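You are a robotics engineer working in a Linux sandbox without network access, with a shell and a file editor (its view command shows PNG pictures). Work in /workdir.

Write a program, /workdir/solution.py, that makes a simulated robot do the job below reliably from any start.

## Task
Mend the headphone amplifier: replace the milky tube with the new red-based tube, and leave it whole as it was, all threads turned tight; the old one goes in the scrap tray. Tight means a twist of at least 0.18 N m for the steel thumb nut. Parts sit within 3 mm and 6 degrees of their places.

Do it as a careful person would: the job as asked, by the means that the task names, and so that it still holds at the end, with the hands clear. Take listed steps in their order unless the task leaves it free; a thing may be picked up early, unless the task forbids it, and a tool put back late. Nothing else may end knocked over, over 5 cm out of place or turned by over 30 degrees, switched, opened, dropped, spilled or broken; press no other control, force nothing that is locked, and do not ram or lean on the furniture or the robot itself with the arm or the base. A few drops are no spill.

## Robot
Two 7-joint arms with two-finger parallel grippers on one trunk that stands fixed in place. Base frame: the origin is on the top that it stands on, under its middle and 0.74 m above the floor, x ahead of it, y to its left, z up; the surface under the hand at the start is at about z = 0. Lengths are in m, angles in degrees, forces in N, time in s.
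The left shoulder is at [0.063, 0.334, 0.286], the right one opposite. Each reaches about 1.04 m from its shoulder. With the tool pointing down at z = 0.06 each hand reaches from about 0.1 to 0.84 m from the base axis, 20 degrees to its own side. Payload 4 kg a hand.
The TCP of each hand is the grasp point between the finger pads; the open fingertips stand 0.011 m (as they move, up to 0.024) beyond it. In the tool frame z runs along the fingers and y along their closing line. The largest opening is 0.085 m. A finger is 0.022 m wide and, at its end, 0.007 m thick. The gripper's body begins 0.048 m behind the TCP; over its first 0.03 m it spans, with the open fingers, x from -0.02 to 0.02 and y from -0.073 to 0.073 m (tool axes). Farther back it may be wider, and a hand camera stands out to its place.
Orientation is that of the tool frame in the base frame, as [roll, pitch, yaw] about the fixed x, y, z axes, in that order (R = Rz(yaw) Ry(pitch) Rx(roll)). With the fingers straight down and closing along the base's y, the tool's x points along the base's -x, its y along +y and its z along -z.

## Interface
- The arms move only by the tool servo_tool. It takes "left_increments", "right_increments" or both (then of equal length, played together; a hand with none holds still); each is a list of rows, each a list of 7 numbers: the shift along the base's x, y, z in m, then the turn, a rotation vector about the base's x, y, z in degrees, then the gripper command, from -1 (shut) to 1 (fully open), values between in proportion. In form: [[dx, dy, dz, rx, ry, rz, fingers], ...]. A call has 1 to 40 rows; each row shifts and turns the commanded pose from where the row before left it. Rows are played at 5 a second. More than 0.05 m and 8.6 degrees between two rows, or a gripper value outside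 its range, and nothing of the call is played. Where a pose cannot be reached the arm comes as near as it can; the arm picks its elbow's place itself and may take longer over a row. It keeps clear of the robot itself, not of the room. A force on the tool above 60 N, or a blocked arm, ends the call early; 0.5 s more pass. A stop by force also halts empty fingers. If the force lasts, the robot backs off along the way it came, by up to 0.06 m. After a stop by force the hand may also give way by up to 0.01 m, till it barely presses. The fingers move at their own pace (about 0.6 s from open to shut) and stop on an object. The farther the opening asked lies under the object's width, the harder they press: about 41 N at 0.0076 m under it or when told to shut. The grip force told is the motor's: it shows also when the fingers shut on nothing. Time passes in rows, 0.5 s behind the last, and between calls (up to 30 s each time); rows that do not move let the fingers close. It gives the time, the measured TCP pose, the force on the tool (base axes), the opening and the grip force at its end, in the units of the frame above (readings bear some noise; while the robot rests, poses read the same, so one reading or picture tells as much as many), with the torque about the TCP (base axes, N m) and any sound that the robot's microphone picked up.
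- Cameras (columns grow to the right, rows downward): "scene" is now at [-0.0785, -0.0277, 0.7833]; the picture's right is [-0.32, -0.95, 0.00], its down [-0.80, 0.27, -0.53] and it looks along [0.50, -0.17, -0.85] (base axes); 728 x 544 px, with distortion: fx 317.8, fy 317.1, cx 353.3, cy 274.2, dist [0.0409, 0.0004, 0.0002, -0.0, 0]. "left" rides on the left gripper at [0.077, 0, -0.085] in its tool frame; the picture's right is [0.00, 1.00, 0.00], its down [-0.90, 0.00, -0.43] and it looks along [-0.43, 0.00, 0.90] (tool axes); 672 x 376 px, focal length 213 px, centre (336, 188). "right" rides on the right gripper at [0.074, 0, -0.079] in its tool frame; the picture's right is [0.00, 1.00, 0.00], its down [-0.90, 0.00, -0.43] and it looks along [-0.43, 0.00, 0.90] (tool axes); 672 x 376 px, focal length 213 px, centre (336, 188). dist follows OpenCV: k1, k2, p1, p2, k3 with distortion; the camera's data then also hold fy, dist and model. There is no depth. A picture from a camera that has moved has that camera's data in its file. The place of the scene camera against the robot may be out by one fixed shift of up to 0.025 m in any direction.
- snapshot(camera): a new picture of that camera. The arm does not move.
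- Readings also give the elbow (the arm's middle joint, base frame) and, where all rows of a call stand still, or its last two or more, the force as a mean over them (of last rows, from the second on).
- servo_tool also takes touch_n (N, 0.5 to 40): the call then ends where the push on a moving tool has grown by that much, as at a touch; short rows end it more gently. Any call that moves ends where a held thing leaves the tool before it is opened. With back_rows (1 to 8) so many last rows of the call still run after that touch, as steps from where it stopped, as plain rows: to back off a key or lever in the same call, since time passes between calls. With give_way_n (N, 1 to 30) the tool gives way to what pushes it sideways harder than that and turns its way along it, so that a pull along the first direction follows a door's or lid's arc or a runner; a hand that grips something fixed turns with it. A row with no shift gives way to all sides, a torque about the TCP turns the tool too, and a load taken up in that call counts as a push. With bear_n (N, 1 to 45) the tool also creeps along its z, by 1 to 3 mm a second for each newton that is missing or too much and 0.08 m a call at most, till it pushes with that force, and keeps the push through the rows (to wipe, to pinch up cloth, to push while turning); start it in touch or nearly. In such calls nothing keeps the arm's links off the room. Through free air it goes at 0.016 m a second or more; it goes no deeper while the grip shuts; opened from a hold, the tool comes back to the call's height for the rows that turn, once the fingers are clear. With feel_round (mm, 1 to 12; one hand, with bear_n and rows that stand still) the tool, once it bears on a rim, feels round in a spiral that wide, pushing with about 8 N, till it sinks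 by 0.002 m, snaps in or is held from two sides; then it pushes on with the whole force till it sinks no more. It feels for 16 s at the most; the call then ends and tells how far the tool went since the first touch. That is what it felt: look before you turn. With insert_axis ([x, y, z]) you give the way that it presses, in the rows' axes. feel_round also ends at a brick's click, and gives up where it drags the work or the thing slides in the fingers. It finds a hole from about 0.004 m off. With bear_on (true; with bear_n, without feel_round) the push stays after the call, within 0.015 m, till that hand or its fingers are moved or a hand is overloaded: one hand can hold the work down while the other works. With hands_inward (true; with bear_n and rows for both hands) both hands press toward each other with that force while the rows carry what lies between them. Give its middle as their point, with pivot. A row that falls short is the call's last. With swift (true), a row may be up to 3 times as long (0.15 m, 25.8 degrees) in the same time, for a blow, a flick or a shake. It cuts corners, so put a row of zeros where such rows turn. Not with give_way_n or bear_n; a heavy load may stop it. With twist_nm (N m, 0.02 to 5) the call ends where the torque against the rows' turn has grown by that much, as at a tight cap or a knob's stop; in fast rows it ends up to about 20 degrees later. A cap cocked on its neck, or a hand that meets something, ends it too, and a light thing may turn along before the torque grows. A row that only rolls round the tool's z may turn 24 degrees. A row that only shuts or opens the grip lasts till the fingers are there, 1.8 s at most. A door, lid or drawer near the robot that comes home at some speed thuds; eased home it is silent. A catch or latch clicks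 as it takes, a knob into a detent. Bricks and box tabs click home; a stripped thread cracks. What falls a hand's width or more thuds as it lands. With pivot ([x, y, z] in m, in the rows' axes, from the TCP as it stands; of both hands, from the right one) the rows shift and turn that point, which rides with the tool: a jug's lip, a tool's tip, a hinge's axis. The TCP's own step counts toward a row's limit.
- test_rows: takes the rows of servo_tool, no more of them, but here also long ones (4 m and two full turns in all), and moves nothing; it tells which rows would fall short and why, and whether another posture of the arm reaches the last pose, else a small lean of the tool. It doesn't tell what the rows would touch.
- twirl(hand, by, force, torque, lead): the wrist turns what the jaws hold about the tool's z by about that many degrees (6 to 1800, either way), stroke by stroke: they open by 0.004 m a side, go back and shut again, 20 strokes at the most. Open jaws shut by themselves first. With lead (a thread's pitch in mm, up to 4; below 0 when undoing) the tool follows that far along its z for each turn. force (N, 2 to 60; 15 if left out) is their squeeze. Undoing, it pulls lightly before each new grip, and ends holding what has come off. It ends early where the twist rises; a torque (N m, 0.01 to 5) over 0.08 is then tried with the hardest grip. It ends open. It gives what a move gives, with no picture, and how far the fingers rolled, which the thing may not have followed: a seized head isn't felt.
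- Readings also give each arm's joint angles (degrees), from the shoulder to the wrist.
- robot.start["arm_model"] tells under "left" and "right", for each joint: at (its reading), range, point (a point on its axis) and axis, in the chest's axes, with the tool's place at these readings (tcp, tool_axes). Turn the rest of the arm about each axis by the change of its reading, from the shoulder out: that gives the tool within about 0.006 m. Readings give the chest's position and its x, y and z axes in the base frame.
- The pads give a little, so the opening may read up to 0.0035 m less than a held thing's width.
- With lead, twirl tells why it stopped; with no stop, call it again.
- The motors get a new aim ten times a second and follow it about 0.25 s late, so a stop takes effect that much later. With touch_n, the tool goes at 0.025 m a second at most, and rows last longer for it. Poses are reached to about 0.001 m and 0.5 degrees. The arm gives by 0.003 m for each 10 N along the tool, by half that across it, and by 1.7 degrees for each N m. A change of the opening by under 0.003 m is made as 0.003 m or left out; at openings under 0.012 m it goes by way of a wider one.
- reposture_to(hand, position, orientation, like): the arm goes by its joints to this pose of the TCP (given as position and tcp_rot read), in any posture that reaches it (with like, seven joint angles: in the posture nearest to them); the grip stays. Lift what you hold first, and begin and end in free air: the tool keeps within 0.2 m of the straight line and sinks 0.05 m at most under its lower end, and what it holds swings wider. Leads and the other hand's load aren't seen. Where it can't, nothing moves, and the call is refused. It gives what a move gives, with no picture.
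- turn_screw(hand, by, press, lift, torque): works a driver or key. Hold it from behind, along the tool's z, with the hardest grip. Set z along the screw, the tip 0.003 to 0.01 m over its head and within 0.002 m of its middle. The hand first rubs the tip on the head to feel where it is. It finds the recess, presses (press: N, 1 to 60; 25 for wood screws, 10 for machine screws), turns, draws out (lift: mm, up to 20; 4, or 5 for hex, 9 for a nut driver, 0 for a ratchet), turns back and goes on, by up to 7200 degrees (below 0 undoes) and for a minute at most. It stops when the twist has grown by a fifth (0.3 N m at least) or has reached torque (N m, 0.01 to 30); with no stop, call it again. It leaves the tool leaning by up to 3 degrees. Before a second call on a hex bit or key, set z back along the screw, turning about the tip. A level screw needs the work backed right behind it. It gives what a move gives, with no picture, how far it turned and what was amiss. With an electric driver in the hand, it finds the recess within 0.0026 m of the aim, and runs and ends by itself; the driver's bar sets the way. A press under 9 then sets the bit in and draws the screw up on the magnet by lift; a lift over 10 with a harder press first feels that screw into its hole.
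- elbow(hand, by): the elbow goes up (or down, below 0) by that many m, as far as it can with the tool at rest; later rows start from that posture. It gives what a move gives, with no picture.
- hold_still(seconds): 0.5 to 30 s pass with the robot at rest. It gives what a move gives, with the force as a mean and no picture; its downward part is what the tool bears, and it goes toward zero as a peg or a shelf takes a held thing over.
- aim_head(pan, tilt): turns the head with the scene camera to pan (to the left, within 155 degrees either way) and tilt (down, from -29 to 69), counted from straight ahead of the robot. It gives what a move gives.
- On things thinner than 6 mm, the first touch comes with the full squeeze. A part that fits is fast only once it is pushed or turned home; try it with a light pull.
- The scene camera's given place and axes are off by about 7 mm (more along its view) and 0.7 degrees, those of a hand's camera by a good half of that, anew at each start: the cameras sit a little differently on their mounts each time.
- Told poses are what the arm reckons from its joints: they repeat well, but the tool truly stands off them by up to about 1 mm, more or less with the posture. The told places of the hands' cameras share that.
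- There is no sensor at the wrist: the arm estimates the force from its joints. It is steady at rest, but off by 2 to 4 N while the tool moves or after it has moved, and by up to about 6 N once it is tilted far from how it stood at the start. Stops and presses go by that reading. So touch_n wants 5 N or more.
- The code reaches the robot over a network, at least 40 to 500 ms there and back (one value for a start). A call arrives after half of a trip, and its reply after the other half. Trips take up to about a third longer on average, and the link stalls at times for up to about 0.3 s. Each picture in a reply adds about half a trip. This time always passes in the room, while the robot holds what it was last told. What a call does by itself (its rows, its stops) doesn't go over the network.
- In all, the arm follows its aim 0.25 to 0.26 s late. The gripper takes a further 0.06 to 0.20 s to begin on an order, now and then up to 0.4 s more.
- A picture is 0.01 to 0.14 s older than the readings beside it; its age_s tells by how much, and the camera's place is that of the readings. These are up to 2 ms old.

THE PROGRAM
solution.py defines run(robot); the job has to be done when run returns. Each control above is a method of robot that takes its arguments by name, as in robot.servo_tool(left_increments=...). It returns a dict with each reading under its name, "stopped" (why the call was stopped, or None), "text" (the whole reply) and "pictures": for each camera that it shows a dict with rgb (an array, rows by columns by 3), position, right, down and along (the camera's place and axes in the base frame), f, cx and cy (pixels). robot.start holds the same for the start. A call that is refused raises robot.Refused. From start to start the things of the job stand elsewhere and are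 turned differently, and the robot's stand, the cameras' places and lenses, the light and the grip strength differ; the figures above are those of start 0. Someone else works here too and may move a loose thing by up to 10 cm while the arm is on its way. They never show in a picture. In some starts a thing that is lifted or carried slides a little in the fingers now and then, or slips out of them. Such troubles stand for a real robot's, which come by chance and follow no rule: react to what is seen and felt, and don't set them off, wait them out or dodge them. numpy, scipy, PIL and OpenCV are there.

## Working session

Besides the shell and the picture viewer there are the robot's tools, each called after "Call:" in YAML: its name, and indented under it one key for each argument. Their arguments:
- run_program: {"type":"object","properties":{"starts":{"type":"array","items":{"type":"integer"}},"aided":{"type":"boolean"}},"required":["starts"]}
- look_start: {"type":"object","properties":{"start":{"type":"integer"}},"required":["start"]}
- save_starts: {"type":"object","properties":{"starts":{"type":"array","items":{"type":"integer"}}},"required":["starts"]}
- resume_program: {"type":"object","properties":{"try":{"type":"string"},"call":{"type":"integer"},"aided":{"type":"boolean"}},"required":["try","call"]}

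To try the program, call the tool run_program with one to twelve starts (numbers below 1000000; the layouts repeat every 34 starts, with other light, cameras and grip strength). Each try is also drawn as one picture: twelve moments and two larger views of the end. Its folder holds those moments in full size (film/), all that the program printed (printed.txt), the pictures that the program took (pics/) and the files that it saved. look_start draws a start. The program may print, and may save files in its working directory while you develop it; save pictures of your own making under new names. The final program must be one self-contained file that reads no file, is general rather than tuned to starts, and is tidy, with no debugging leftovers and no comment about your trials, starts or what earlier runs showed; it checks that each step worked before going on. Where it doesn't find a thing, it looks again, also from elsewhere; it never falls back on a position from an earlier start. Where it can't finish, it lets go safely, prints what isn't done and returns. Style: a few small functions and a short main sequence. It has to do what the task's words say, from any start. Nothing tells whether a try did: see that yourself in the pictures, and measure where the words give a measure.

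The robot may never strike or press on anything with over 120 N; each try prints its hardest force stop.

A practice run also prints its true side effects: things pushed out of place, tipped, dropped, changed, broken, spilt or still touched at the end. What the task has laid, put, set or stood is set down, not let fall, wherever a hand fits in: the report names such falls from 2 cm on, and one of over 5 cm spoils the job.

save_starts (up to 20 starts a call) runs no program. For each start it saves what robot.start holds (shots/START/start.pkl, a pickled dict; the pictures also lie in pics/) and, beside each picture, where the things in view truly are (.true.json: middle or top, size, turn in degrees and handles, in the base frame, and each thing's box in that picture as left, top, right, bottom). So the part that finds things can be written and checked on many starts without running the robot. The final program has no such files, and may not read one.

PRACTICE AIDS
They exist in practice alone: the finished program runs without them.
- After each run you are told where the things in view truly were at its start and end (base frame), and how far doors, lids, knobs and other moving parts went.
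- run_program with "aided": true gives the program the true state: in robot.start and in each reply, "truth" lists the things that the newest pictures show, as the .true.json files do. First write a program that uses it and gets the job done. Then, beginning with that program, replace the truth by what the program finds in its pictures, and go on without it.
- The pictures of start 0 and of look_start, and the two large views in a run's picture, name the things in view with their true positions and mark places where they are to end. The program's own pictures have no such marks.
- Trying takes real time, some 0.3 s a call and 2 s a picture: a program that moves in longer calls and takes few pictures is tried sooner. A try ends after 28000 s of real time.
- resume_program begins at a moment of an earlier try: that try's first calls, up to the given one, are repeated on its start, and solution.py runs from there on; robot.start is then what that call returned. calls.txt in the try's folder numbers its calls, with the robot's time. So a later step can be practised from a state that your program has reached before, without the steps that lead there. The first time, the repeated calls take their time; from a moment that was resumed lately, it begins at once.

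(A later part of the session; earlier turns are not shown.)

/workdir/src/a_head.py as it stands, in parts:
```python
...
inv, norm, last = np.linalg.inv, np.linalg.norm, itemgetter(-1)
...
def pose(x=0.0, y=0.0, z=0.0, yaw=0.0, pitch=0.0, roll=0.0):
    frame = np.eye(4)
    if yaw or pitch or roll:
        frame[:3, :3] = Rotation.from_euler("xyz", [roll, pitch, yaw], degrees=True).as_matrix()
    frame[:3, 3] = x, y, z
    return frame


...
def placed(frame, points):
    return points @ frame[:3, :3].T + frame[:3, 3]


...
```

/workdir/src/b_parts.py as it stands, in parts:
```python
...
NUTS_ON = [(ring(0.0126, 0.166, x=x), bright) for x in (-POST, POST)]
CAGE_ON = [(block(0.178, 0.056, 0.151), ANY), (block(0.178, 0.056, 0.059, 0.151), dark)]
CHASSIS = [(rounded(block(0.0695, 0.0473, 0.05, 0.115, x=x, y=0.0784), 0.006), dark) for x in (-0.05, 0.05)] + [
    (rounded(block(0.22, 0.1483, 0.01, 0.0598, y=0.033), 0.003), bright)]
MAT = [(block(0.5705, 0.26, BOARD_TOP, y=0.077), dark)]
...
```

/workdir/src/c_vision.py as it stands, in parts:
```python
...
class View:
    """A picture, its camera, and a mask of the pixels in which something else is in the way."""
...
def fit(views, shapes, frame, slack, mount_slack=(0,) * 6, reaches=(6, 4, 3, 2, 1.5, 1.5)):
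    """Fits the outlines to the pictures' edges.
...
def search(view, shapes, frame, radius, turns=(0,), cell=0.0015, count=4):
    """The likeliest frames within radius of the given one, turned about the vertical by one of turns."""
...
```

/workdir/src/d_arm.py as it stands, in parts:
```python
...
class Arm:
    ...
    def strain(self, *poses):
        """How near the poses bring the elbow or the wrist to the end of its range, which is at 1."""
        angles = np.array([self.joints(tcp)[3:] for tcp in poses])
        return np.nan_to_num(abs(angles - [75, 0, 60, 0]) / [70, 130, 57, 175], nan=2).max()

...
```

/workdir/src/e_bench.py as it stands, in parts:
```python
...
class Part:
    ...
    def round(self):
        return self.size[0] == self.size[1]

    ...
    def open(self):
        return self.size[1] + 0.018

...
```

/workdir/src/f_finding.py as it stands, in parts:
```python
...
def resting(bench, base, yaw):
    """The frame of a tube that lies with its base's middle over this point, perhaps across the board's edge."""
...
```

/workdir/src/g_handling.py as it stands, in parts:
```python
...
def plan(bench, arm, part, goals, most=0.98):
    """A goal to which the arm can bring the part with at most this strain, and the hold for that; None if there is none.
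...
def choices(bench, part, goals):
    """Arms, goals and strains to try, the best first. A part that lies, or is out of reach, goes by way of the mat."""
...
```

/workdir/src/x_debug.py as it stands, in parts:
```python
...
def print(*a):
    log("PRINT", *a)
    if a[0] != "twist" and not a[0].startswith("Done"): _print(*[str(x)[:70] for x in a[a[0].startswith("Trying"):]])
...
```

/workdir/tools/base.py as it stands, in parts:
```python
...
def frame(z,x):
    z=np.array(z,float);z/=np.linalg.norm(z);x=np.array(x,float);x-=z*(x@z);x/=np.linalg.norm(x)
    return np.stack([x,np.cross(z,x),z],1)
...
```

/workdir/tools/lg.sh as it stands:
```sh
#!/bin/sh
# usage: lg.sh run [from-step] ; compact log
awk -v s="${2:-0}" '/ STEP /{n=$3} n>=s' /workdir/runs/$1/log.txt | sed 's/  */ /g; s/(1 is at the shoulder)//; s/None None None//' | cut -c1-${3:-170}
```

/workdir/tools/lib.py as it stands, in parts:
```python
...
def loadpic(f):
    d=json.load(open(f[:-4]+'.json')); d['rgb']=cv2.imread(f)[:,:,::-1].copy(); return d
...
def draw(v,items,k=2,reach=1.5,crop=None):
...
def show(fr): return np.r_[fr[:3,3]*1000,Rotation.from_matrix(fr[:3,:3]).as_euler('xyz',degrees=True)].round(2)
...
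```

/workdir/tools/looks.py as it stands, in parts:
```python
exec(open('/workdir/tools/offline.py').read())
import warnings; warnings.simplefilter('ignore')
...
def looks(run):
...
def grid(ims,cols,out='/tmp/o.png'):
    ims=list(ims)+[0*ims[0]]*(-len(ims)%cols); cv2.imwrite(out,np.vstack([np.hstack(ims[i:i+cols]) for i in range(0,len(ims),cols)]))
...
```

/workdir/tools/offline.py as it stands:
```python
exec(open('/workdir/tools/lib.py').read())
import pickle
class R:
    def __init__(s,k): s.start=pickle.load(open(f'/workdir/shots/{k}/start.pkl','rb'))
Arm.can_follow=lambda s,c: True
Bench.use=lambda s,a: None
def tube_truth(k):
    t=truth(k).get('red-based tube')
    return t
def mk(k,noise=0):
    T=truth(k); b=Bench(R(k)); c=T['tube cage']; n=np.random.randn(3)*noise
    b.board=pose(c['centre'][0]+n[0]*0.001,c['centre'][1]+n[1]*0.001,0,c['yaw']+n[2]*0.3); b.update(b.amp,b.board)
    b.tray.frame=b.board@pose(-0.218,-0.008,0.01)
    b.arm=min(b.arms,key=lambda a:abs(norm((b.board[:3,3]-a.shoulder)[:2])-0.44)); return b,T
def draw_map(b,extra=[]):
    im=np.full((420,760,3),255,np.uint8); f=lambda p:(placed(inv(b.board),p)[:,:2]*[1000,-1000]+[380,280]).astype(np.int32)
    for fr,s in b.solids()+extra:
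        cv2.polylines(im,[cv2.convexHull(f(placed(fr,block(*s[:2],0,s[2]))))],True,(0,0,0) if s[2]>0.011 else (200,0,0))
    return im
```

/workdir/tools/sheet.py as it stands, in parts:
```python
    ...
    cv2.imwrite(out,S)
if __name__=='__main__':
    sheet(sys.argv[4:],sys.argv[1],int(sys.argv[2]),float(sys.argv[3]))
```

```bash
cd /workdir && cat > tools/dry.py <<'E'
exec(open('/workdir/tools/offline.py').read())
import warnings; warnings.simplefilter('ignore')
def loc(b,f): return str(show(inv(b.board)@f)[[0,1]].round().astype(int).tolist()).replace(' ','')
def first(b,part,goals):
    for a,g,most in choices(b,part,goals):
        f=plan(b,a,part,g,most)
        if f: return a,g,f
    return None,None,None
def go(b,part,goals):
    out=''
    for _ in range(4):
        a,g,f=first(b,part,goals)
        if not f: return out+'FAIL'
        out+=('' if a is b.arm else 'H')+{on_the_mat:'m',laid_on_the_mat:'l',in_the_tray:'t%d:'%round(np.degrees(np.arccos(f[0][2,2]))),in_its_seat:'s'}[g]+'%d'%(100*a.strain(part.frame@f[1],f[0]@f[1]))
        part.frame=f[0]; part.seated=g is in_its_seat
        if g is goals: return out+(loc(b,f[0]) if g is on_the_mat else '')
    return out+'LOOP'
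def dry(k,h,full):
    b,T=mk(k,1); t=tube_truth(k) or dict(centre=[0.121,-0.508,0.014])
    b.new.frame=resting(b,placed(pose(*t['centre'],h),np.array([-0.017,0,0])),h)
    out=[go(b,b.new,on_the_mat)]
    if not full: return out
    b.cage_spot=plan(b,b.arm,b.cage,on_the_mat)[0]
    return out+[go(b,*x) for x in [(p,on_the_mat) for p in (*b.nuts,b.cage,b.bar,b.shield)]+[(b.old,in_the_tray)]+[(p,in_its_seat) for p in (b.new,b.shield,b.bar,b.cage,*b.nuts)]]
if __name__=='__main__':
  for k in map(int,sys.argv[1:]):
    for h in (20,):
        t0=time.time(); print(k,h,*dry(k,h,True),round(time.time()-t0),'s',flush=True)
E
nproc; for k in 0 1 2; do python3 tools/dry.py $k & done; wait
```

```text
2
2 20 m83[265,55] m58[265,115] m44[265,175] m35[175,55] m28[0,78] m37[100,160] t45:52 s64 s37 s28 s35 s58 s44 4 s
1 20 m66[-215,175] m64[-170,145] m72[-155,85] m36[115,160] m34[0,78] m47[-110,160] t52:70 s64 s47 s34 s36 s64 s72 5 s
0 20 Hm59[-215,130] m65[-245,175] m65[-170,85] m74[175,55] m76[0,78] m67[250,55] t60:84 s63 s67 s76 s74 s65 s65 17 s
```

Call:
run_program:
  starts: [0,1,3,4,5,10]
  aided: true

```text
start 0: the program ran to its end; ended at 840 s after 440 calls; force stops 0; side effects: none; picture: runs/029_start0/film.png
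truly, at the start (base frame, m): tube shield middle [0.366, -0.129, 0.097], turned 135.0 degrees; tube cage middle [0.366, -0.129, 0.105], turned 135.0 degrees; output tube middle [0.395, -0.159, 0.096], turned 135.0 degrees; output tube middle [0.336, -0.1, 0.096], turned 135.0 degrees; red-based tube middle [0.315, 0.068, 0.014], turned -23.0 degrees; steel thumb nut middle [0.416, -0.18, 0.158], turned 135.0 degrees; steel thumb nut middle [0.315, -0.078, 0.158], turned 135.0 degrees; scrap top [0.525, -0.278, 0.014], turned 135.0 degrees; headphone amplifier middle [0.343, -0.152, 0.085], turned 135.0 degrees; blue tape carton middle [0.279, -0.583, 0.009], turned 132.0 degrees; scrap tray middle [0.525, -0.278, 0.023], turned 135.0 degrees; red tape carton middle [0.389, -0.7, 0.009], turned 139.0 degrees; black project board middle [0.311, -0.184, 0.011], turned 135.0 degrees
truly, at the end (base frame, m): tube cage middle [0.365, -0.126, 0.105], turned 136.0 degrees; red-based tube middle [0.365, -0.126, 0.096], turned 53.0 degrees; steel thumb nut middle [0.417, -0.176, 0.158], turned 6.0 degrees; steel thumb nut middle [0.138, 0.021, 0.018], turned -60.0 degrees; milky tube middle [0.522, -0.274, 0.028], turned -51.0 degrees; scrap top [0.525, -0.277, 0.014], turned 135.0 degrees; blue tape carton middle [0.279, -0.583, 0.009], turned 132.0 degrees; red tape carton middle [0.389, -0.7, 0.009], turned 139.0 degrees
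Not done: stopped in row 7 (right hand): the torque grew by the amount asked; th
end 16 cpu 38

start 1: the program ran to its end; ended at 790 s after 451 calls; force stops 0; side effects: none; picture: runs/029_start1/film.png
truly, at the start (base frame, m): tube shield middle [0.183, -0.1, 0.097], turned -90.0 degrees; tube cage middle [0.183, -0.1, 0.105], turned -90.0 degrees; red-based tube middle [0.197, -0.302, 0.024], turned 46.0 degrees; steel thumb nut middle [0.183, -0.028, 0.158], turned -90.0 degrees; steel thumb nut middle [0.183, -0.172, 0.158], turned -90.0 degrees; scrap top [0.175, 0.118, 0.014], turned -90.0 degrees; blue tape carton middle [0.565, 0.16, 0.009], turned -93.0 degrees; amp leaflet middle [0.539, -0.575, 0.133], turned -88.0 degrees; headphone amplifier middle [0.215, -0.1, 0.085], turned -90.0 degrees; black project board middle [0.26, -0.1, 0.011], turned -90.0 degrees
truly, at the end (base frame, m): tube shield middle [0.182, -0.1, 0.097], turned -90.0 degrees; tube cage middle [0.182, -0.098, 0.105], turned -90.0 degrees; steel thumb nut middle [0.182, -0.027, 0.158], turned -89.0 degrees; steel thumb nut middle [0.267, 0.054, 0.018], turned 166.0 degrees; milky tube middle [0.175, 0.104, 0.028], turned 123.0 degrees; scrap top [0.175, 0.118, 0.014], turned -90.0 degrees; yellow band t-shirt middle [0.273, -0.665, 0.035], its own corners (two of the hem, then the upper outer ends) [[0.193, -0.659, 0.002], [0.272, -0.639, 0.001], [0.291, -0.763, 0.001], [0.213, -0.592, 0.003]], the middle of its top edge [0.366, -0.717, 0.002], 18% lying open; small brown tray middle [0.098, -0.768, 0.009], turned -90.0 degrees; blue patch plug middle [0.02, 0.607, 0.006], turned 0.0 degrees; orange patch lead middle [0.07, 0.563, 0.003];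 blue patch plug middle [-0.02, 0.607, 0.006], turned 0.0 degrees; blue patch lead middle [0.0, 0.507, 0.003]; orange patch plug middle [0.05, 0.463, 0.006], turned 0.0 degrees; orange cloth middle [0.31, 0.534, 0.018], its own corners [[0.297, 0.542, 0.001], [0.24, 0.448, 0.002], [0.333, 0.529, 0.003], [0.354, 0.663, -0.001]], 29% lying open; white patch lead middle [-0.07, 0.562, 0.003]; white patch plug middle [-0.05, 0.463, 0.006], turned 0.0 degrees
the cage slipped out of the fingers
Not done: stopped in row 6 (left hand): the torque grew by the amount asked; the
end 16 cpu 49

start 3: the program ran to its end; ended at 806 s after 441 calls; force stops 0; side effects: none; picture: runs/029_start3/film.png
truly, at the start (base frame, m): tube shield middle [0.183, -0.1, 0.097], turned -90.0 degrees; tube cage middle [0.183, -0.1, 0.105], turned -90.0 degrees; red-based tube middle [0.087, -0.117, 0.014], turned 140.0 degrees; steel thumb nut middle [0.183, -0.028, 0.158], turned -90.0 degrees; steel thumb nut middle [0.183, -0.172, 0.158], turned -90.0 degrees; scrap top [0.175, 0.118, 0.014], turned -90.0 degrees; amp leaflet middle [0.518, -0.476, 0.133], turned -92.0 degrees; blue tape carton middle [0.565, 0.16, 0.009], turned -93.0 degrees; red tape carton middle [0.57, 0.32, 0.009], turned -86.0 degrees; yellow band t-shirt middle [0.273, -0.665, 0.035], its own corners (two of the hem, then the upper outer ends) [[0.193, -0.659, 0.002], [0.272, -0.639, 0.001], [0.291, -0.763, 0.001], [0.213, -0.592, 0.003]], the middle of its top edge [0.366, -0.717, 0.002], 18% lying open; headphone amplifier middle [0.215, -0.1, 0.085], turned -90.0 degrees
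truly, at the end (base frame, m): tube shield middle [0.183, -0.1, 0.097], turned -90.0 degrees; tube cage middle [0.183, -0.1, 0.105], turned -90.0 degrees; steel thumb nut middle [0.182, -0.027, 0.158], turned -60.0 degrees; steel thumb nut middle [0.269, 0.113, 0.018], turned -15.0 degrees; milky tube middle [0.19, 0.098, 0.028], turned 32.0 degrees; scrap top [0.175, 0.117, 0.014], turned -90.0 degrees; yellow band t-shirt middle [0.273, -0.665, 0.035], its own corners (two of the hem, then the upper outer ends) [[0.193, -0.659, 0.002], [0.272, -0.639, 0.001], [0.291, -0.763, 0.001], [0.213, -0.592, 0.003]], the middle of its top edge [0.366, -0.717, 0.002], 18% lying open; purple patch plug middle [0.16, 0.607, 0.006], turned 0.0 degrees; blue patch plug middle [0.02, 0.607, 0.006], turned 0.0 degrees; small brown tray middle [0.098, -0.768, 0.009], turned -90.0 degrees; orange patch lead middle [0.07, 0.563, 0.003]; blue patch plug middle [-0.02, 0.607, 0.006], turned 0.0 degrees; blue patch lead middle [0.0, 0.507, 0.003]; orange patch plug middle [0.05, 0.463, 0.006], turned 0.0 degrees; orange cloth middle [0.31, 0.534, 0.018], its own corners [[0.297, 0.542, 0.001], [0.24, 0.448, 0.002], [0.333, 0.529, 0.003], [0.354, 0.663, -0.001]], 29% lying open; white patch lead middle [-0.07, 0.562, 0.003]
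Not done: stopped in row 6 (left hand): the torque grew by the amount asked; the
end 16 cpu 43

start 4: the program ran to its end; ended at 776 s after 382 calls; force stops 0; side effects: none; picture: runs/029_start4/film.png
truly, at the start (base frame, m): tube shield middle [0.366, -0.129, 0.097], turned 135.0 degrees; tube cage middle [0.366, -0.129, 0.105], turned 135.0 degrees; output tube middle [0.395, -0.159, 0.096], turned 135.0 degrees; output tube middle [0.336, -0.1, 0.096], turned 135.0 degrees; red-based tube middle [0.326, 0.056, 0.014], turned 32.0 degrees; steel thumb nut middle [0.416, -0.18, 0.158], turned 135.0 degrees; steel thumb nut middle [0.315, -0.078, 0.158], turned 135.0 degrees; scrap top [0.525, -0.278, 0.014], turned 135.0 degrees; headphone amplifier middle [0.343, -0.152, 0.085], turned 135.0 degrees; black project board middle [0.311, -0.184, 0.011], turned 135.0 degrees; scrap tray middle [0.525, -0.278, 0.023], turned 135.0 degrees
truly, at the end (base frame, m): tube shield middle [0.364, -0.132, 0.097], turned 135.0 degrees; tube cage middle [0.366, -0.132, 0.105], turned 135.0 degrees; output tube middle [0.395, -0.161, 0.096], turned 135.0 degrees; output tube middle [0.335, -0.101, 0.096], turned 135.0 degrees; red-based tube middle [0.365, -0.131, 0.096], turned -176.0 degrees; steel thumb nut middle [0.416, -0.182, 0.163], turned 131.0 degrees; steel thumb nut middle [0.14, 0.018, 0.018], turned -58.0 degrees; milky tube middle [0.524, -0.274, 0.028], turned -60.0 degrees; scrap top [0.525, -0.278, 0.014], turned 135.0 degrees; blue tape carton middle [0.279, -0.583, 0.009], turned 132.0 degrees; red tape carton middle [0.389, -0.7, 0.009], turned 139.0 degrees
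Not done: stopped in row 9 (right hand): the torque grew by the amount asked; th
end 16 cpu 56

start 5: the program ran to its end; ended at 681 s after 348 calls; force stops 0; side effects: none; picture: runs/029_start5/film.png
truly, at the start (base frame, m): tube shield middle [0.183, -0.1, 0.097], turned -90.0 degrees; tube cage middle [0.183, -0.1, 0.105], turned -90.0 degrees; output tube middle [0.183, -0.058, 0.096], turned -90.0 degrees; steel thumb nut middle [0.183, -0.028, 0.158], turned -90.0 degrees; steel thumb nut middle [0.183, -0.172, 0.158], turned -90.0 degrees; scrap top [0.175, 0.118, 0.014], turned -90.0 degrees; amp leaflet middle [0.538, -0.54, 0.133], turned -90.0 degrees; blue tape carton middle [0.565, 0.16, 0.009], turned -93.0 degrees; yellow band t-shirt middle [0.273, -0.665, 0.035], its own corners (two of the hem, then the upper outer ends) [[0.193, -0.659, 0.002], [0.272, -0.639, 0.001], [0.291, -0.763, 0.001], [0.213, -0.592, 0.003]], the middle of its top edge [0.366, -0.717, 0.002], 18% lying open; headphone amplifier middle [0.215, -0.1, 0.085], turned -90.0 degrees; black project board middle [0.26, -0.1, 0.011], turned -90.0 degrees
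truly, at the end (base frame, m): tube shield middle [0.182, -0.101, 0.097], turned -90.0 degrees; retainer bar middle [0.373, -0.006, 0.014], turned -90.0 degrees; tube cage middle [0.343, -0.216, 0.056], turned -90.0 degrees; output tube middle [0.182, -0.059, 0.096], turned -90.0 degrees; output tube middle [0.182, -0.143, 0.096], turned -90.0 degrees; red-based tube middle [0.182, -0.101, 0.096], turned 50.0 degrees; steel thumb nut middle [0.313, 0.054, 0.018], turned 165.0 degrees; steel thumb nut middle [0.298, 0.115, 0.018], turned -14.0 degrees; milky tube middle [0.177, 0.121, 0.028], turned -74.0 degrees; scrap top [0.175, 0.118, 0.014], turned -90.0 degrees; yellow band t-shirt middle [0.273, -0.665, 0.035], its own corners (two of the hem, then the upper outer ends) [[0.193, -0.659, 0.002], [0.272, -0.639, 0.001], [0.291, -0.763, 0.001], [0.213, -0.592, 0.003]], the middle of its top edge [0.366, -0.717, 0.002], 18% lying open; small brown tray middle [0.098, -0.768, 0.009], turned -90.0 degrees; blue patch plug middle [0.02, 0.607, 0.006], turned 0.0 degrees; orange patch lead middle [0.07, 0.563, 0.003]; blue patch plug middle [-0.02, 0.607, 0.006], turned 0.0 degrees; blue patch lead middle [0.0, 0.507, 0.003]
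the new tube is not where it was
the cage does not come to rest where it should
there is no way to move the retainer bar
there is no way to move the retainer bar
there is no way to move the retainer bar
there is no way to move the retainer bar
there is no way to move the retainer bar
there is no way to move the retainer bar
there is no way to move the retainer bar
there is no way to move the retainer bar
there is no way to move the retainer bar
there is no way to move the retainer bar
Not done: the retainer bar could not be put in its seat
end 13 cpu 40

start 10: the program ran to its end; ended at 27 s after 10 calls; force stops 0; side effects: none; picture: runs/029_start10/film.png
truly, at the start (base frame, m): tube shield middle [0.233, 0.25, 0.097], turned -90.0 degrees; tube cage middle [0.233, 0.25, 0.105], turned -90.0 degrees; output tube middle [0.233, 0.292, 0.096], turned -90.0 degrees; output tube middle [0.233, 0.208, 0.096], turned -90.0 degrees; red-based tube middle [0.074, -0.073, 0.014], turned -141.0 degrees; steel thumb nut middle [0.233, 0.322, 0.158], turned -90.0 degrees; steel thumb nut middle [0.233, 0.178, 0.158], turned -90.0 degrees; scrap top [0.225, 0.468, 0.014], turned -90.0 degrees; headphone amplifier middle [0.265, 0.25, 0.085], turned -90.0 degrees; scrap tray middle [0.225, 0.468, 0.023], turned -90.0 degrees; black project board middle [0.31, 0.25, 0.011], turned -90.0 degrees; red tape carton middle [0.62, 0.67, 0.009], turned -86.0 degrees; amp leaflet middle [0.593, -0.15, 0.133], turned -90.0 degrees; blue tape carton middle [0.615, 0.51, 0.009], turned -93.0 degrees; orange cloth middle [0.36, 0.884, 0.018], its own corners [[0.347, 0.892, 0.001], [0.29, 0.798, 0.002], [0.383, 0.879, 0.003], [0.404, 1.013, -0.001]],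 29% lying open
truly, at the end (base frame, m): tube shield middle [0.233, 0.25, 0.097], turned -90.0 degrees; tube cage middle [0.233, 0.25, 0.105], turned -90.0 degrees; output tube middle [0.233, 0.292, 0.096], turned -90.0 degrees; output tube middle [0.233, 0.208, 0.096], turned -90.0 degrees; red-based tube middle [0.074, -0.073, 0.014], turned -141.0 degrees; steel thumb nut middle [0.233, 0.322, 0.158], turned -90.0 degrees; steel thumb nut middle [0.233, 0.178, 0.158], turned -90.0 degrees; scrap top [0.225, 0.468, 0.014], turned -90.0 degrees; orange patch plug middle [0.14, 0.813, 0.006], turned 0.0 degrees; orange patch plug middle [0.1, 0.813, 0.006], turned 0.0 degrees; white patch plug middle [0.0, 0.813, 0.006], turned 0.0 degrees; scrap tray middle [0.225, 0.468, 0.023], turned -90.0 degrees; blue patch lead middle [0.05, 0.857, 0.003]; purple patch lead middle [0.19, 0.858, 0.003]; white patch plug middle [-0.04, 0.813, 0.006], turned 0.0 degrees; small brown tray middle [0.148, -0.418, 0.009], turned -90.0 degrees
Not done: the amplifier was not found
end 1 cpu 9
```

```bash
cd /workdir; for s in 0 1 3 4; do echo "== $s"; tools/lg.sh 029_start$s 15 140 | grep -v "standing\|plan \|took"; done; echo "== 5"; tools/lg.sh 029_start5 6 140 | grep -v "took" | head -24; tools/lg.sh 029_start5 12 140 | head -30; echo == 10; tools/lg.sh 029_start10 0 200; cat runs/029_start10/calls.txt
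```

```text
== 0
[678] STEP 15 transfer left thumb nut
[693] #61 held left thumb nut sup 0.60 d -0.1 -0.5 25.9 / 180 0 -60 err [ 0.6 1.6 -0.5] w 0.0252
[701] #62 held left thumb nut sup 0.39 d 1.0 -0.2 26.7 / 180 0 -60 err [-1.4 0.9 1.6] w 0.0252
[707] push True from -72.0 -0.8 166.9 / -0 -0 63 to -72.5 -0.1 160.3 / -0 -0 63 F [-0.3 -0.9 1. ]
[712] free? True 0.1906 [-0.4 -0.7 0.3]
[717] #63 held left thumb nut sup 0.09 d -0.0 -0.6 25.9 / 180 0 -60 err [ 0.6 -1. 2.3] w 0.0252
[720] push True from -71.4 -0.1 167.0 / -0 -0 63 to -72.2 -0.2 158.6 / -0 -0 63 F [ 0.4 -1.1 1.7]
[725] free? False 0.1852 [ 4.1 -2.5 -11.6]
[725] let go left thumb nut -71.0 -2.8 158.5 / 0 -0 -167 F [ 4.1 -2.5 -11.6] w 0.0252
[728] STEP 16 tighten left thumb nut
[738] PRINT twist 1 False [ 0.17 -0.06 -0.07] -41.0
[744] PRINT twist [-0.07 -0.05 -0.09 0.03 -0.11 -0.07] [ 2.8 -2.1 0. ] 40.4
[753] PRINT twist 2 False [-0.01 -0.26 -0.17] -51.5
[759] PRINT twist [-0.11 -0.13 -0.08 -0.15 -0.19 0.09] [ 1.6 -4. 0.8] 35.9
[767] PRINT twist 3 False [0.2 0.14 0. ] -53.4
[777] PRINT twist 4 False [ 0.02 -0.09 -0.14] -53.6
[784] PRINT twist 5 False [ 0.09 -0.08 -0.01] -53.8
[794] PRINT twist 6 False [-0.06 0.09 0.03] -53.6
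[801] PRINT twist 7 False [ 0.14 -0.27 -0.11] -53.6
[809] PRINT twist 8 False [-0.09 -0.19 -0.1 ] -53.8
[816] PRINT twist 9 False [ 0.08 -0.34 -0.07] -53.6
[823] PRINT twist 10 False [-0.04 -0.29 -0.02] -53.1
[831] ! servo_tool ['stopped in row 7 (right hand): the torque grew by the amount asked; the commanded pose is now the measured one'] [0.416
[831] PRINT Not done: stopped in row 7 (right hand): the torque grew by the amount asked; the commanded pose is now the measured one
[831] let go left thumb nut -69.3 -2.1 151.1 / 0 0 -117 F [-1.4 -0.2 0.6] w 0.0252
== 1
[648] STEP 15 transfer left thumb nut
[658] #65 held left thumb nut sup 0.58 d -1.2 0.1 26.3 / -180 0 0 err [-0.9 0.4 -0.5] tilt 1 w 0.0252
[667] #66 held left thumb nut sup 0.50 d -1.5 -0.3 26.8 / -180 0 0 err [-0.4 0.5 1. ] tilt 1 w 0.0252
[672] push True from -72.2 0.1 166.5 / 0 -0 133 to -72.0 0.4 158.0 / 0 -0 133 F [ 0. 3.2 -1.4]
[677] free? False 0.1848 [ -0.7 -0.7 -11.9]
[677] let go left thumb nut -72.6 0.2 158.0 / 0 -0 -97 F [ -0.7 -0.7 -11.9] w 0.0252
[680] STEP 16 tighten left thumb nut
[688] PRINT twist 1 False [-0.5 0.08 0.19] 42.3
[693] PRINT twist [0.1 0.07 0.1 0.05 0.07 0.02] [ 2.1 2.7 -0.5] 42.3
[700] PRINT twist 2 False [-0.33 -0.17 0.17] 40.8
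[706] PRINT twist [-0.1 0.15 0.09 0.13 0.13 0.09] [ 3.4 3.2 -0.7] 43.2
[715] PRINT twist 3 False [-0.38 -0.18 0.02] 36.4
[724] PRINT twist 4 False [-0.37 -0.14 0.12] 36.8
[731] PRINT twist 5 False [-0.3 -0.04 0.12] 36.2
[738] PRINT twist 6 False [-0.45 -0.1 0.06] 36.4
[745] PRINT twist 7 False [-0.29 -0.18 0.09] 36.0
[754] PRINT twist 8 False [-0.31 -0.12 0.12] 36.2
[763] PRINT twist 9 False [-0.41 -0.26 -0.05] 36.0
[772] PRINT twist 10 False [-0.13 -0.24 0.22] 35.5
[778] ! servo_tool ['stopped in row 6 (left hand): the torque grew by the amount asked; the commanded pose is now the measured one'] [0.1816
[778] PRINT Not done: stopped in row 6 (left hand): the torque grew by the amount asked; the commanded pose is now the measured one
[778] let go left thumb nut -73.2 -0.2 151.0 / 0 -0 42 F [-1. 0. -0.9] w 0.0256
== 3
[660] STEP 15 transfer left thumb nut
[672] #61 held left thumb nut sup 0.65 d 0.5 0.1 26.1 / 180 0 -30 err [-0.2 -0.7 -0.5] w 0.0251
[680] #62 held left thumb nut sup 0.47 d 0.1 0.2 26.3 / 180 0 -30 err [-0.5 -0.6 0.1] w 0.0251
[686] push True from -71.6 0.9 167.7 / 0 -0 164 to -71.8 -0.5 157.0 / 0 -0 164 F [ 0.7 -0.5 1.6]
[690] free? False 0.1827 [ 1.7 1.3 -12.2]
[690] let go left thumb nut -72.5 -1.5 156.4 / -0 -0 -65 F [ 1.7 1.3 -12.2] w 0.0251
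[693] STEP 16 tighten left thumb nut
[704] PRINT twist 1 False [ 0.09 -0.06 0.11] 40.5
[709] PRINT twist [ 0.16 -0.1 0.1 -0.03 0.13 0.04] [-3.2 5.2 -0.4] 42.4
[718] PRINT twist 2 False [0.04 0.21 0.04] 37.3
[723] PRINT twist [ 0.06 -0.01 -0.04 0.04 0.07 0.06] [-5.9 6.1 0.8] 42.7
[734] PRINT twist 3 False [ 0.45 -0.38 0.05] 41.0
[743] PRINT twist 4 False [ 0.27 -0.4 0.1 ] 41.0
[751] PRINT twist 5 False [ 0.07 -0.06 0.08] 41.2
[758] PRINT twist 6 False [0.28 0.08 0.09] 40.5
[765] PRINT twist 7 False [ 0.14 -0.03 0.1 ] 40.6
[773] PRINT twist 8 False [ 0.34 -0.07 0.02] 40.4
[780] PRINT twist 9 False [ 0.27 -0.22 0.09] 40.3
[789] PRINT twist 10 False [ 0.25 -0.14 -0.02] 40.9
[795] ! servo_tool ['stopped in row 6 (left hand): the torque grew by the amount asked; the commanded pose is now the measured one'] [0.1824
[795] PRINT Not done: stopped in row 6 (left hand): the torque grew by the amount asked; the commanded pose is now the measured one
[795] let go left thumb nut -72.5 -1.0 151.1 / 0 -0 47 F [ 1.3 0.4 -0.4] w 0.0251
== 4
[702] STEP 15 transfer left thumb nut
[716] #58 held left thumb nut sup 0.49 d -0.3 0.2 26.0 / 180 0 -60 err [-0.3 -0.5 -0.5] tilt 2 w 0.0252
[724] #59 held left thumb nut sup 0.33 d 0.4 0.1 26.2 / 180 0 -60 err [-0.7 0.4 -0.7] tilt 2 w 0.0252
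[729] push True from -72.0 -0.1 167.0 / -1 0 63 to -71.9 -0.7 156.3 / -0 0 63 F [ 0.6 -0.2 3.4]
[734] free? False 0.1832 [ 2.6 0.6 -12.6]
[734] let go left thumb nut -72.2 1.2 157.0 / -0 -0 -168 F [ 2.6 0.6 -12.6] w 0.0252
[737] STEP 16 tighten left thumb nut
[747] PRINT twist 1 False [ 0.14 -0.1 -0.19] -45.0
[753] PRINT twist [ 0.02 -0.05 0.06 -0.15 -0.1 -0.08] [3. 0.3 0.7] 38.7
[763] ! servo_tool ['stopped in row 9 (right hand): the torque grew by the amount asked; the commanded pose is now the measured one'] [0.415
[763] PRINT Not done: stopped in row 9 (right hand): the torque grew by the amount asked; the commanded pose is now the measured one
[763] let go left thumb nut -72.2 0.8 155.4 / 0 0 -178 F [ 1.3 -1.1 0.6] w 0.0256
== 5
[446] STEP 6 transfer cage
[446] plan left cage on_the_mat 0.85 115.0 160.0 10.0 / 0 0 0 hold 0.0 0.0 86.0 / 180 0 0 
[451] #24 standing amplifier sup 0.84 0.9 -1.5 0.0 / 0 0 0 err [-0.6 0.1 -0.5] yaw 0.0 
[452] #25 standing amplifier sup 0.82 0.9 -1.4 0.0 / 0 0 0 err [-0.5 0. -0.5] yaw -0.0 
[471] push True from 114.1 160.9 100.4 / -0 -0 -0 to 114.9 160.8 32.4 / -0 0 0 F [-0.5 0.4 -2. ]
[472] push True from 114.9 160.8 32.4 / -0 0 0 to 114.6 161.0 32.1 / -0 0 0 F [-0.3 2. 0.7]
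[472] PRINT Trying again: the cage does not come to rest where it should
[472] plan left cage on_the_mat 0 None 
[474] push True from 114.6 161.0 32.1 / -0 0 0 to 115.2 161.2 32.1 / 0 0 -0 F [-0.3 2.2 1.6]
[474] let go cage 116.0 159.8 32.1 / 0 0 -0 F [-0.3 2.2 1.6] w 0.056
[476] #26 standing cage sup 0.68 115.5 159.5 10.0 / 0 0 -1 err [-0.6 0.4 0. ] yaw -0.7 
[476] STEP 7 transfer retainer bar
[476] plan left retainer bar on_the_mat 0.85 -95.0 190.0 10.0 / 0 0 0 hold 0.0 0.0 25.0 / 180 0 0 
[481] #27 standing amplifier sup 0.74 1.0 -1.6 0.0 / 0 0 -0 err [-0.6 -0.1 -0.5] yaw -0.1 
[484] #28 standing amplifier sup 0.72 0.7 -1.5 0.0 / 0 0 -0 err [-0.5 0.2 -0.5] yaw -0.1 
[502] push True from -95.9 192.1 99.8 / -0 0 -0 to -95.7 190.6 10.0 / -0 0 -0 F [0.9 1.5 1.5]
[502] let go retainer bar -94.9 189.2 10.0 / -0 0 -0 F [0.9 1.5 1.5] w 0.018
[504] #29 standing retainer bar sup 0.85 -94.2 189.5 10.0 / 0 0 -0 err [-0.5 -1. 0. ] yaw -0.1 
[504] STEP 8 transfer shield
[504] plan left shield on_the_mat 0.85 -95.0 145.0 10.0 / 0 0 90 hold 0.0 0.0 73.0 / 180 0 0 
[509] #30 standing amplifier sup 0.65 0.5 -1.8 0.0 / 0 0 -0 err [-0.8 0.4 -0.5] yaw -0.1 
[510] #31 standing amplifier sup 0.51 0.8 -1.9 0.0 / 0 0 -0 err [-0.9 0.1 -0.5] yaw -0.1 cpu 4.1
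[538] push True from -96.5 146.4 99.7 / -0 -0 90 to -95.0 147.4 9.1 / -0 -0 90 F [0.9 1.6 0.3]
[538] let go shield -94.0 145.7 9.1 / -0 -0 90 F [0.9 1.6 0.3] w 0.038
[632] STEP 12 transfer shield
[632] plan left shield in_its_seat 0.85 1.2 -3.0 59.0 / 0 0 0 hold 0.0 0.0 73.0 / 180 0 0 
[638] #47 standing shield sup 0.66 -93.5 144.7 10.0 / 0 0 90 err [-0.3 -0.6 0. ] 
[640] #48 standing shield sup 0.63 -93.8 144.9 10.0 / 0 0 90 err [-0. -0.3 0. ] 
[645] took 0.038 35.2 q [ 60. 33. 12. 108. -10. 39. -42.] F [0.5 0.3 0.8]
[645] #49 held shield sup 0.66 d -0.5 0.5 73.6 / -180 -0 -0 err [-0.7 -0.4 -0. ] w 0.038
[653] #50 held shield sup 0.61 d 0.1 0.6 73.8 / -180 -0 -0 err [-0.7 -0.2 -0.2] w 0.038
[653] #50 standing amplifier sup 0.65 0.8 -1.8 0.0 / 0 0 -0 err [-0.8 0.1 -0.5] yaw -0.1 
[660] push False from 0.6 -0.2 171.6 / 0 -0 -0 to -0.6 0.7 94.6 / 0 -0 0 F [-0.4 -0.6 0.7]
[660] #51 held shield sup 0.53 d -0.0 0.6 73.3 / -180 -0 -0 err [-0.2 0. 0.1] w 0.038
[660] #51 standing amplifier sup 0.55 0.8 -1.7 0.0 / 0 0 -0 err [-0.7 0. -0.5] yaw -0.1 
[666] push True from -0.1 -0.6 94.8 / -0 0 -0 to -0.5 -0.1 59.5 / 0 -0 0 F [0. 0.7 2.3]
[666] let go shield 0.4 -1.8 59.5 / 0 -0 0 F [0. 0.7 2.3] w 0.038
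[669] #52 standing amplifier sup 0.64 0.8 -1.7 0.0 / 0 0 -0 err [-0.7 0.1 -0.5] yaw -0.1 
[669] STEP 13 transfer retainer bar
[669] plan left retainer bar in_its_seat 0.85 None 
[669] plan left retainer bar in_its_seat 0.97 None 
[669] plan left retainer bar on_the_mat 0.85 None 
[669] plan left retainer bar on_the_mat 0.97 None 
[669] plan right retainer bar on_the_mat 0.85 None 
[669] plan right retainer bar on_the_mat 0.97 None 
[669] PRINT Trying again: there is no way to move the retainer bar
[669] #53 standing retainer bar sup 0.69 -95.8 190.8 10.0 / 0 0 -0 err [0.8 1.7 0. ] yaw -0.2 
[669] plan left retainer bar in_its_seat 0.85 None 
[669] plan left retainer bar in_its_seat 0.97 None 
[669] plan left retainer bar on_the_mat 0.85 None 
[669] plan left retainer bar on_the_mat 0.97 None 
[669] plan right retainer bar on_the_mat 0.85 None 
[669] plan right retainer bar on_the_mat 0.97 None 
[669] PRINT Trying again: there is no way to move the retainer bar
== 10
[0] STEP 1 survey
[27] PRINT Not done: the amplifier was not found
1 7.5 s reposture_to
2 14.8 s reposture_to
3 14.9 s snapshot
4 15.2 s snapshot
5 16.8 s aim_head
6 16.9 s snapshot
7 22.3 s aim_head
8 22.4 s snapshot
9 26.7 s aim_head
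10 26.8 s snapshot
```

View /workdir/runs/029_start5/film.png

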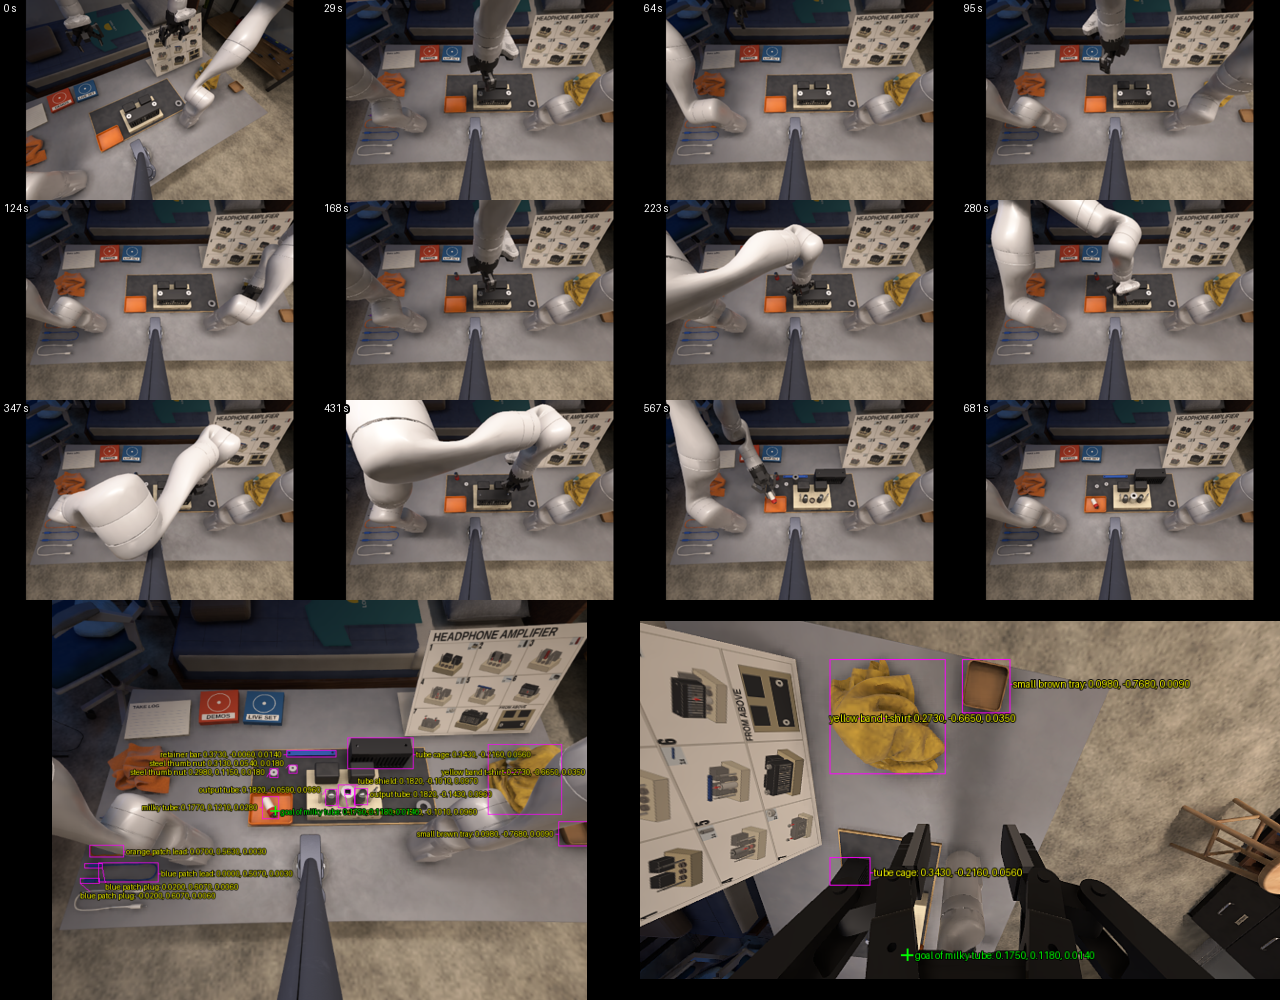

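```bash
cd /workdir && tools/lg.sh 029_start0 3 150 | head -16; echo; tools/lg.sh 029_start1 14 150 | head -24; echo; tools/lg.sh 029_start5 2 130 | grep -v "plan.*None" | head -32; cat > /tmp/v2.py <<'E'
exec(open('/workdir/tools/looks.py').read())
Ls=looks('029_start10'); ims=[]
for L in Ls[2:]:
    v=View(loadpic(L.f)); v.raw=loadpic(L.f)['rgb']
    whole = NUTS_ON + CAGE_ON + CHASSIS + MAT
    rough = search(v, NUTS_ON + CHASSIS + MAT, pose(0.35), 0.5, np.arange(0, 360, 3), 0.005, 4)
    fs=[fit([v], whole, f, (0.01, 0.01, 0, 0, 0, 3)) for f in rough]
    print([(show(f[0])[[0,1,5]].round().tolist(),round(f[2],2)) for f in fs])
    f=max(fs,key=last)[0]
    ims.append(draw(v,[(whole,f)],k=2,crop=(np.array([0.3,0.25,0.03]),110)))
grid(ims,3)
E
python3 /tmp/v2.py
```

```text
[48] STEP 3 transfer new tube
[48] plan right new tube on_the_mat 0.85 None cpu 3.2
[48] plan left new tube on_the_mat 0.85 None cpu 3.5
[48] plan right new tube laid_on_the_mat 0.85 -220.6 110.8 24.0 / -105 90 0 hold -13.9 0.0 38.0 / 0 60 0 
[60] #9 tube 0.64 196.7 -132.1 14.5 / 179 89 -56 err [-0.1 0.6 -0.2] tilt 92
[60] #9 tube 0.64 196.7 -132.0 14.4 / -180 89 -55 err [-0.1 0.5 -0.3] tilt 92
[63] #10 tube 0.60 196.9 -131.9 14.5 / 179 89 -55 err [ 0. 0.5 -0.2] tilt 92
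[63] #10 tube 0.21 200.2 -139.6 14.5 / 179 89 -60 err [ 0.4 8.9 -0.2] tilt 92
[67] took 0.0256 31.9 q [ 57. 61. -11. 68. 17. 81. 8.] F [ 0.4 -0.6 1.3]
[85] push True from -220.9 110.9 113.7 / 62 90 167 to -220.3 110.9 25.3 / 162 90 -93 F [ 0.8 -0.3 0. ]
[85] let go new tube -220.3 110.9 25.3 / 162 90 -93 F [ 0.8 -0.3 0. ] w 0.0256
[88] #11 tube 0.56 -220.1 112.0 24.5 / 180 89 -75 err [ 0.2 -0.3 -0.2] tilt 92
[88] #11 tube 0.56 -221.4 111.6 24.4 / 179 89 -80 err [-0.6 0.2 -0.3] tilt 92
[88] plan right new tube on_the_mat 0.85 -230.0 145.0 10.0 / 0 0 -30 hold -17.5 3.1 57.1 / 180 58 170 cpu 1.2
[95] #12 tube 0.54 -220.2 111.8 24.6 / 179 89 -78 err [-0.9 0.5 -0.2] tilt 92
[95] #12 tube 0.53 -219.7 112.4 24.6 / -180 89 -75 err [-0.6 -0.1 -0.1] tilt 92

[594] STEP 14 transfer cage
[594] plan left cage in_its_seat 0.85 0.7 -1.9 59.0 / 0 0 0 hold 0.0 0.0 86.0 / 180 0 0 
[597] #53 standing cage sup 0.53 114.3 162.8 10.0 / 0 0 -0 err [ 2.6 0.3 -0. ] yaw 0.2 cpu 4.0
[603] #54 standing cage sup 0.84 114.6 160.1 10.0 / 0 0 0 err [-0.1 -0. 0. ] yaw 0.4 
[608] took 0.056 34.8 q [ 57. 53. -13. 64. 12. 65. 20.] F [0.5 0.5 0.2]
[608] #55 held cage sup 0.52 d 0.3 0.5 86.7 / -180 0 0 err [-0.5 -0.1 -0. ] yaw 0.2 w 0.056
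[612] ! servo_tool ['stopped in row 4 (left hand): the held thing left the tool; the commanded pose is now the measured one'] [0.3432, -0.2138, 0.1904
[612] PRINT Trying again: the cage slipped out of the fingers
[612] #56 standing cage sup 0.70 114.2 151.0 10.0 / 0 0 -1 err [-1.2 0.4 0. ] yaw -0.4 cpu 4.0
[612] plan left cage in_its_seat 0.85 0.7 -1.9 59.0 / 0 0 0 hold 0.0 0.0 86.0 / 180 0 0 
[619] #57 standing cage sup 0.68 114.6 151.4 10.0 / 0 0 -0 err [-0.8 -0. 0. ] yaw 0.2 
[620] #58 standing cage sup 0.72 114.6 151.2 10.0 / 0 0 -0 err [-1. -0.1 0. ] yaw -0.0 
[625] took 0.056 35.4 q [ 57. 53. -14. 65. 12. 64. 20.] F [-0.8 2. 1.4]
[625] #59 held cage sup 0.52 d 0.4 -0.0 85.3 / -180 -0 0 err [-0.5 -0.2 0. ] yaw -0.1 w 0.056
[633] #60 held cage sup 0.65 d -0.2 -0.1 84.5 / -180 -0 0 err [-0.8 -0.6 0.5] yaw 0.5 w 0.056
[633] #60 standing amplifier sup 0.85 0.4 -1.8 0.0 / 0 0 0 err [-0.5 -0.3 -0.5] yaw 0.5 
[640] push False from -0.7 -0.8 171.8 / -0 0 -0 to 0.1 0.9 77.2 / 0 -0 -0 F [ 1.1 2.4 -1.8]
[640] #61 held cage sup 0.73 d 0.2 0.0 85.2 / -180 -0 0 err [-0.9 -0.1 0.5] yaw 0.5 w 0.056
[640] #61 standing amplifier sup 0.89 0.8 -2.0 0.0 / 0 0 0 err [-0.7 -0.6 -0.5] yaw 0.7 
[645] push True from 0.4 -0.7 77.8 / -0 -0 -0 to -0.7 0.2 59.2 / 0 -0 0 F [ 0.1 1. -1.9]
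[645] let go cage 0.1 -1.8 59.2 / 0 -0 1 F [ 0.1 1. -1.9] w 0.056
[648] #62 standing amplifier sup 0.73 0.9 -1.6 0.0 / 0 0 0 err [-0.3 -0.7 -0.5] yaw 0.7 
[648] STEP 15 transfer left thumb nut
[648] plan left left thumb nut in_its_seat 0.85 -71.1 -2.1 151.0 / 0 0 0 hold 0.0 0.0 26.0 / 180 0 0 

[45] STEP 2 find_new_tube
[71] #11 tube 0.42 400.6 -99.5 14.6 / 180 89 -105 err [-3.4 -1.8 -0.1] tilt 92
[102] #12 tube 0.71 392.9 -98.9 14.6 / -179 89 -105 err [-3. 5.5 -0.1] tilt 92
[102] #12 tube 0.72 392.1 -98.7 14.6 / 178 89 -110 err [-3.1 4.9 -0.2] tilt 92
[102] STEP 3 transfer new tube
[102] plan right new tube on_the_mat 0.85 -215.0 175.0 10.0 / 0 0 -120 hold -13.0 0.0 56.9 / 180 -50 0 
[111] #13 tube 0.42 401.5 -95.0 14.6 / 177 89 -110 err [ 0.6 -4.1 -0.1] tilt 92
[111] PRINT Trying again: the new tube is not where it was
[111] #14 tube 0.43 401.4 -95.4 14.6 / 180 89 -107 err [ 0.3 -3.8 -0.2] tilt 92
[111] #14 tube 0.40 401.1 -94.9 14.6 / 177 89 -110 err [ 0.7 -3.8 -0.1] tilt 92
[111] plan right new tube on_the_mat 0.85 -215.0 175.0 10.0 / 0 0 -120 hold -13.0 0.0 56.9 / 180 -50 0 
[116] #15 tube 0.39 401.6 -96.7 14.6 / 178 89 -107 err [-0.6 -2.8 -0.1] tilt 92
[116] #15 tube 0.41 401.6 -94.7 14.6 / 177 89 -110 err [ 0.9 -4.2 -0.1] tilt 92
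[118] #16 tube 0.37 401.3 -97.8 14.6 / 178 89 -107 err [-1.8 -2.8 -0.1] tilt 92
[124] took 0.0256 34.7 q [-33. 48. 11. 122. 13. 48. 16.] F [ 0. -0.9 0.2]
[144] push True from -214.1 174.4 99.7 / 0 -0 -120 to -215.1 175.1 11.8 / 0 -0 -120 F [-0.5 -0.9 -0.2]
[144] let go new tube -215.1 175.1 11.8 / 0 -0 -120 F [-0.5 -0.9 -0.2] w 0.0256
[146] #17 tube 0.53 -218.2 175.8 10.0 / 0 0 90 err [ 0.9 3. -0.5]
[168] plan left cage on_the_mat 0 115.0 160.0 10.0 / 0 0 0 hold 0.0 0.0 86.0 / 180 0 0 
[168] STEP 4 transfer left thumb nut
[168] plan left left thumb nut on_the_mat 0.85 -155.0 130.0 10.0 / 0 0 0 hold 0.0 0.0 26.0 / 180 0 90 
[172] #18 standing amplifier sup 0.88 0.4 -0.1 0.0 / 0 0 0 err [-0.1 -0.5 -0.5] yaw 0.0 
[173] #19 standing amplifier sup 0.87 0.5 -0.3 0.0 / 0 0 -0 err [-0.3 -0.6 -0.5] yaw -0.0 
[179] took 0.026 35.6 q [ 76. 18. 7. 111. -3. 51. -68.] F [-0.2 0.5 -0.4]
[276] free? False 0.1829 [ -1.7 -2.2 -13.8]
[286] free? True 0.1876 [ 0.8 -1.2 -1.6]
[301] push True from -156.1 130.7 100.8 / 0 -0 -0 to -155.3 130.5 10.1 / -0 0 -0 F [0.5 0.9 2.1]
[301] let go left thumb nut -154.8 130.2 10.1 / -0 0 -0 F [0.5 0.9 2.1] w 0.0252
[304] #20 standing left thumb nut sup 0.84 -154.2 129.8 10.0 / 0 0 -0 err [-0.2 0. -0.5] 
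[304] STEP 5 transfer right thumb nut
[304] plan left right thumb nut on_the_mat 0.85 -215.0 115.0 10.0 / 0 0 0 hold 0.0 0.0 26.0 / 180 0 90 cpu 1.2
[310] #21 standing amplifier sup 0.88 0.2 -0.4 0.0 / 0 0 0 err [-0.4 -0.3 -0.5] yaw 0.0 
[([238.0, 278.0, -91.0], np.float64(0.35)), ([595.0, 386.0, -91.0], np.float64(0.19)), ([389.0, 270.0, 90.0], np.float64(0.24)), ([236.0, 226.0, -90.0], np.float64(0.25))]
[([232.0, 274.0, -91.0], np.float64(0.32)), ([573.0, 374.0, -91.0], np.float64(0.21)), ([383.0, 268.0, 90.0], np.float64(0.29)), ([229.0, 176.0, -90.0], np.float64(0.21))]
[([243.0, 277.0, -90.0], np.float64(0.38)), ([562.0, -247.0, -90.0], np.float64(0.24)), ([130.0, -388.0, 4.0], np.float64(0.17)), ([717.0, -283.0, 89.0], np.float64(0.17))]
```

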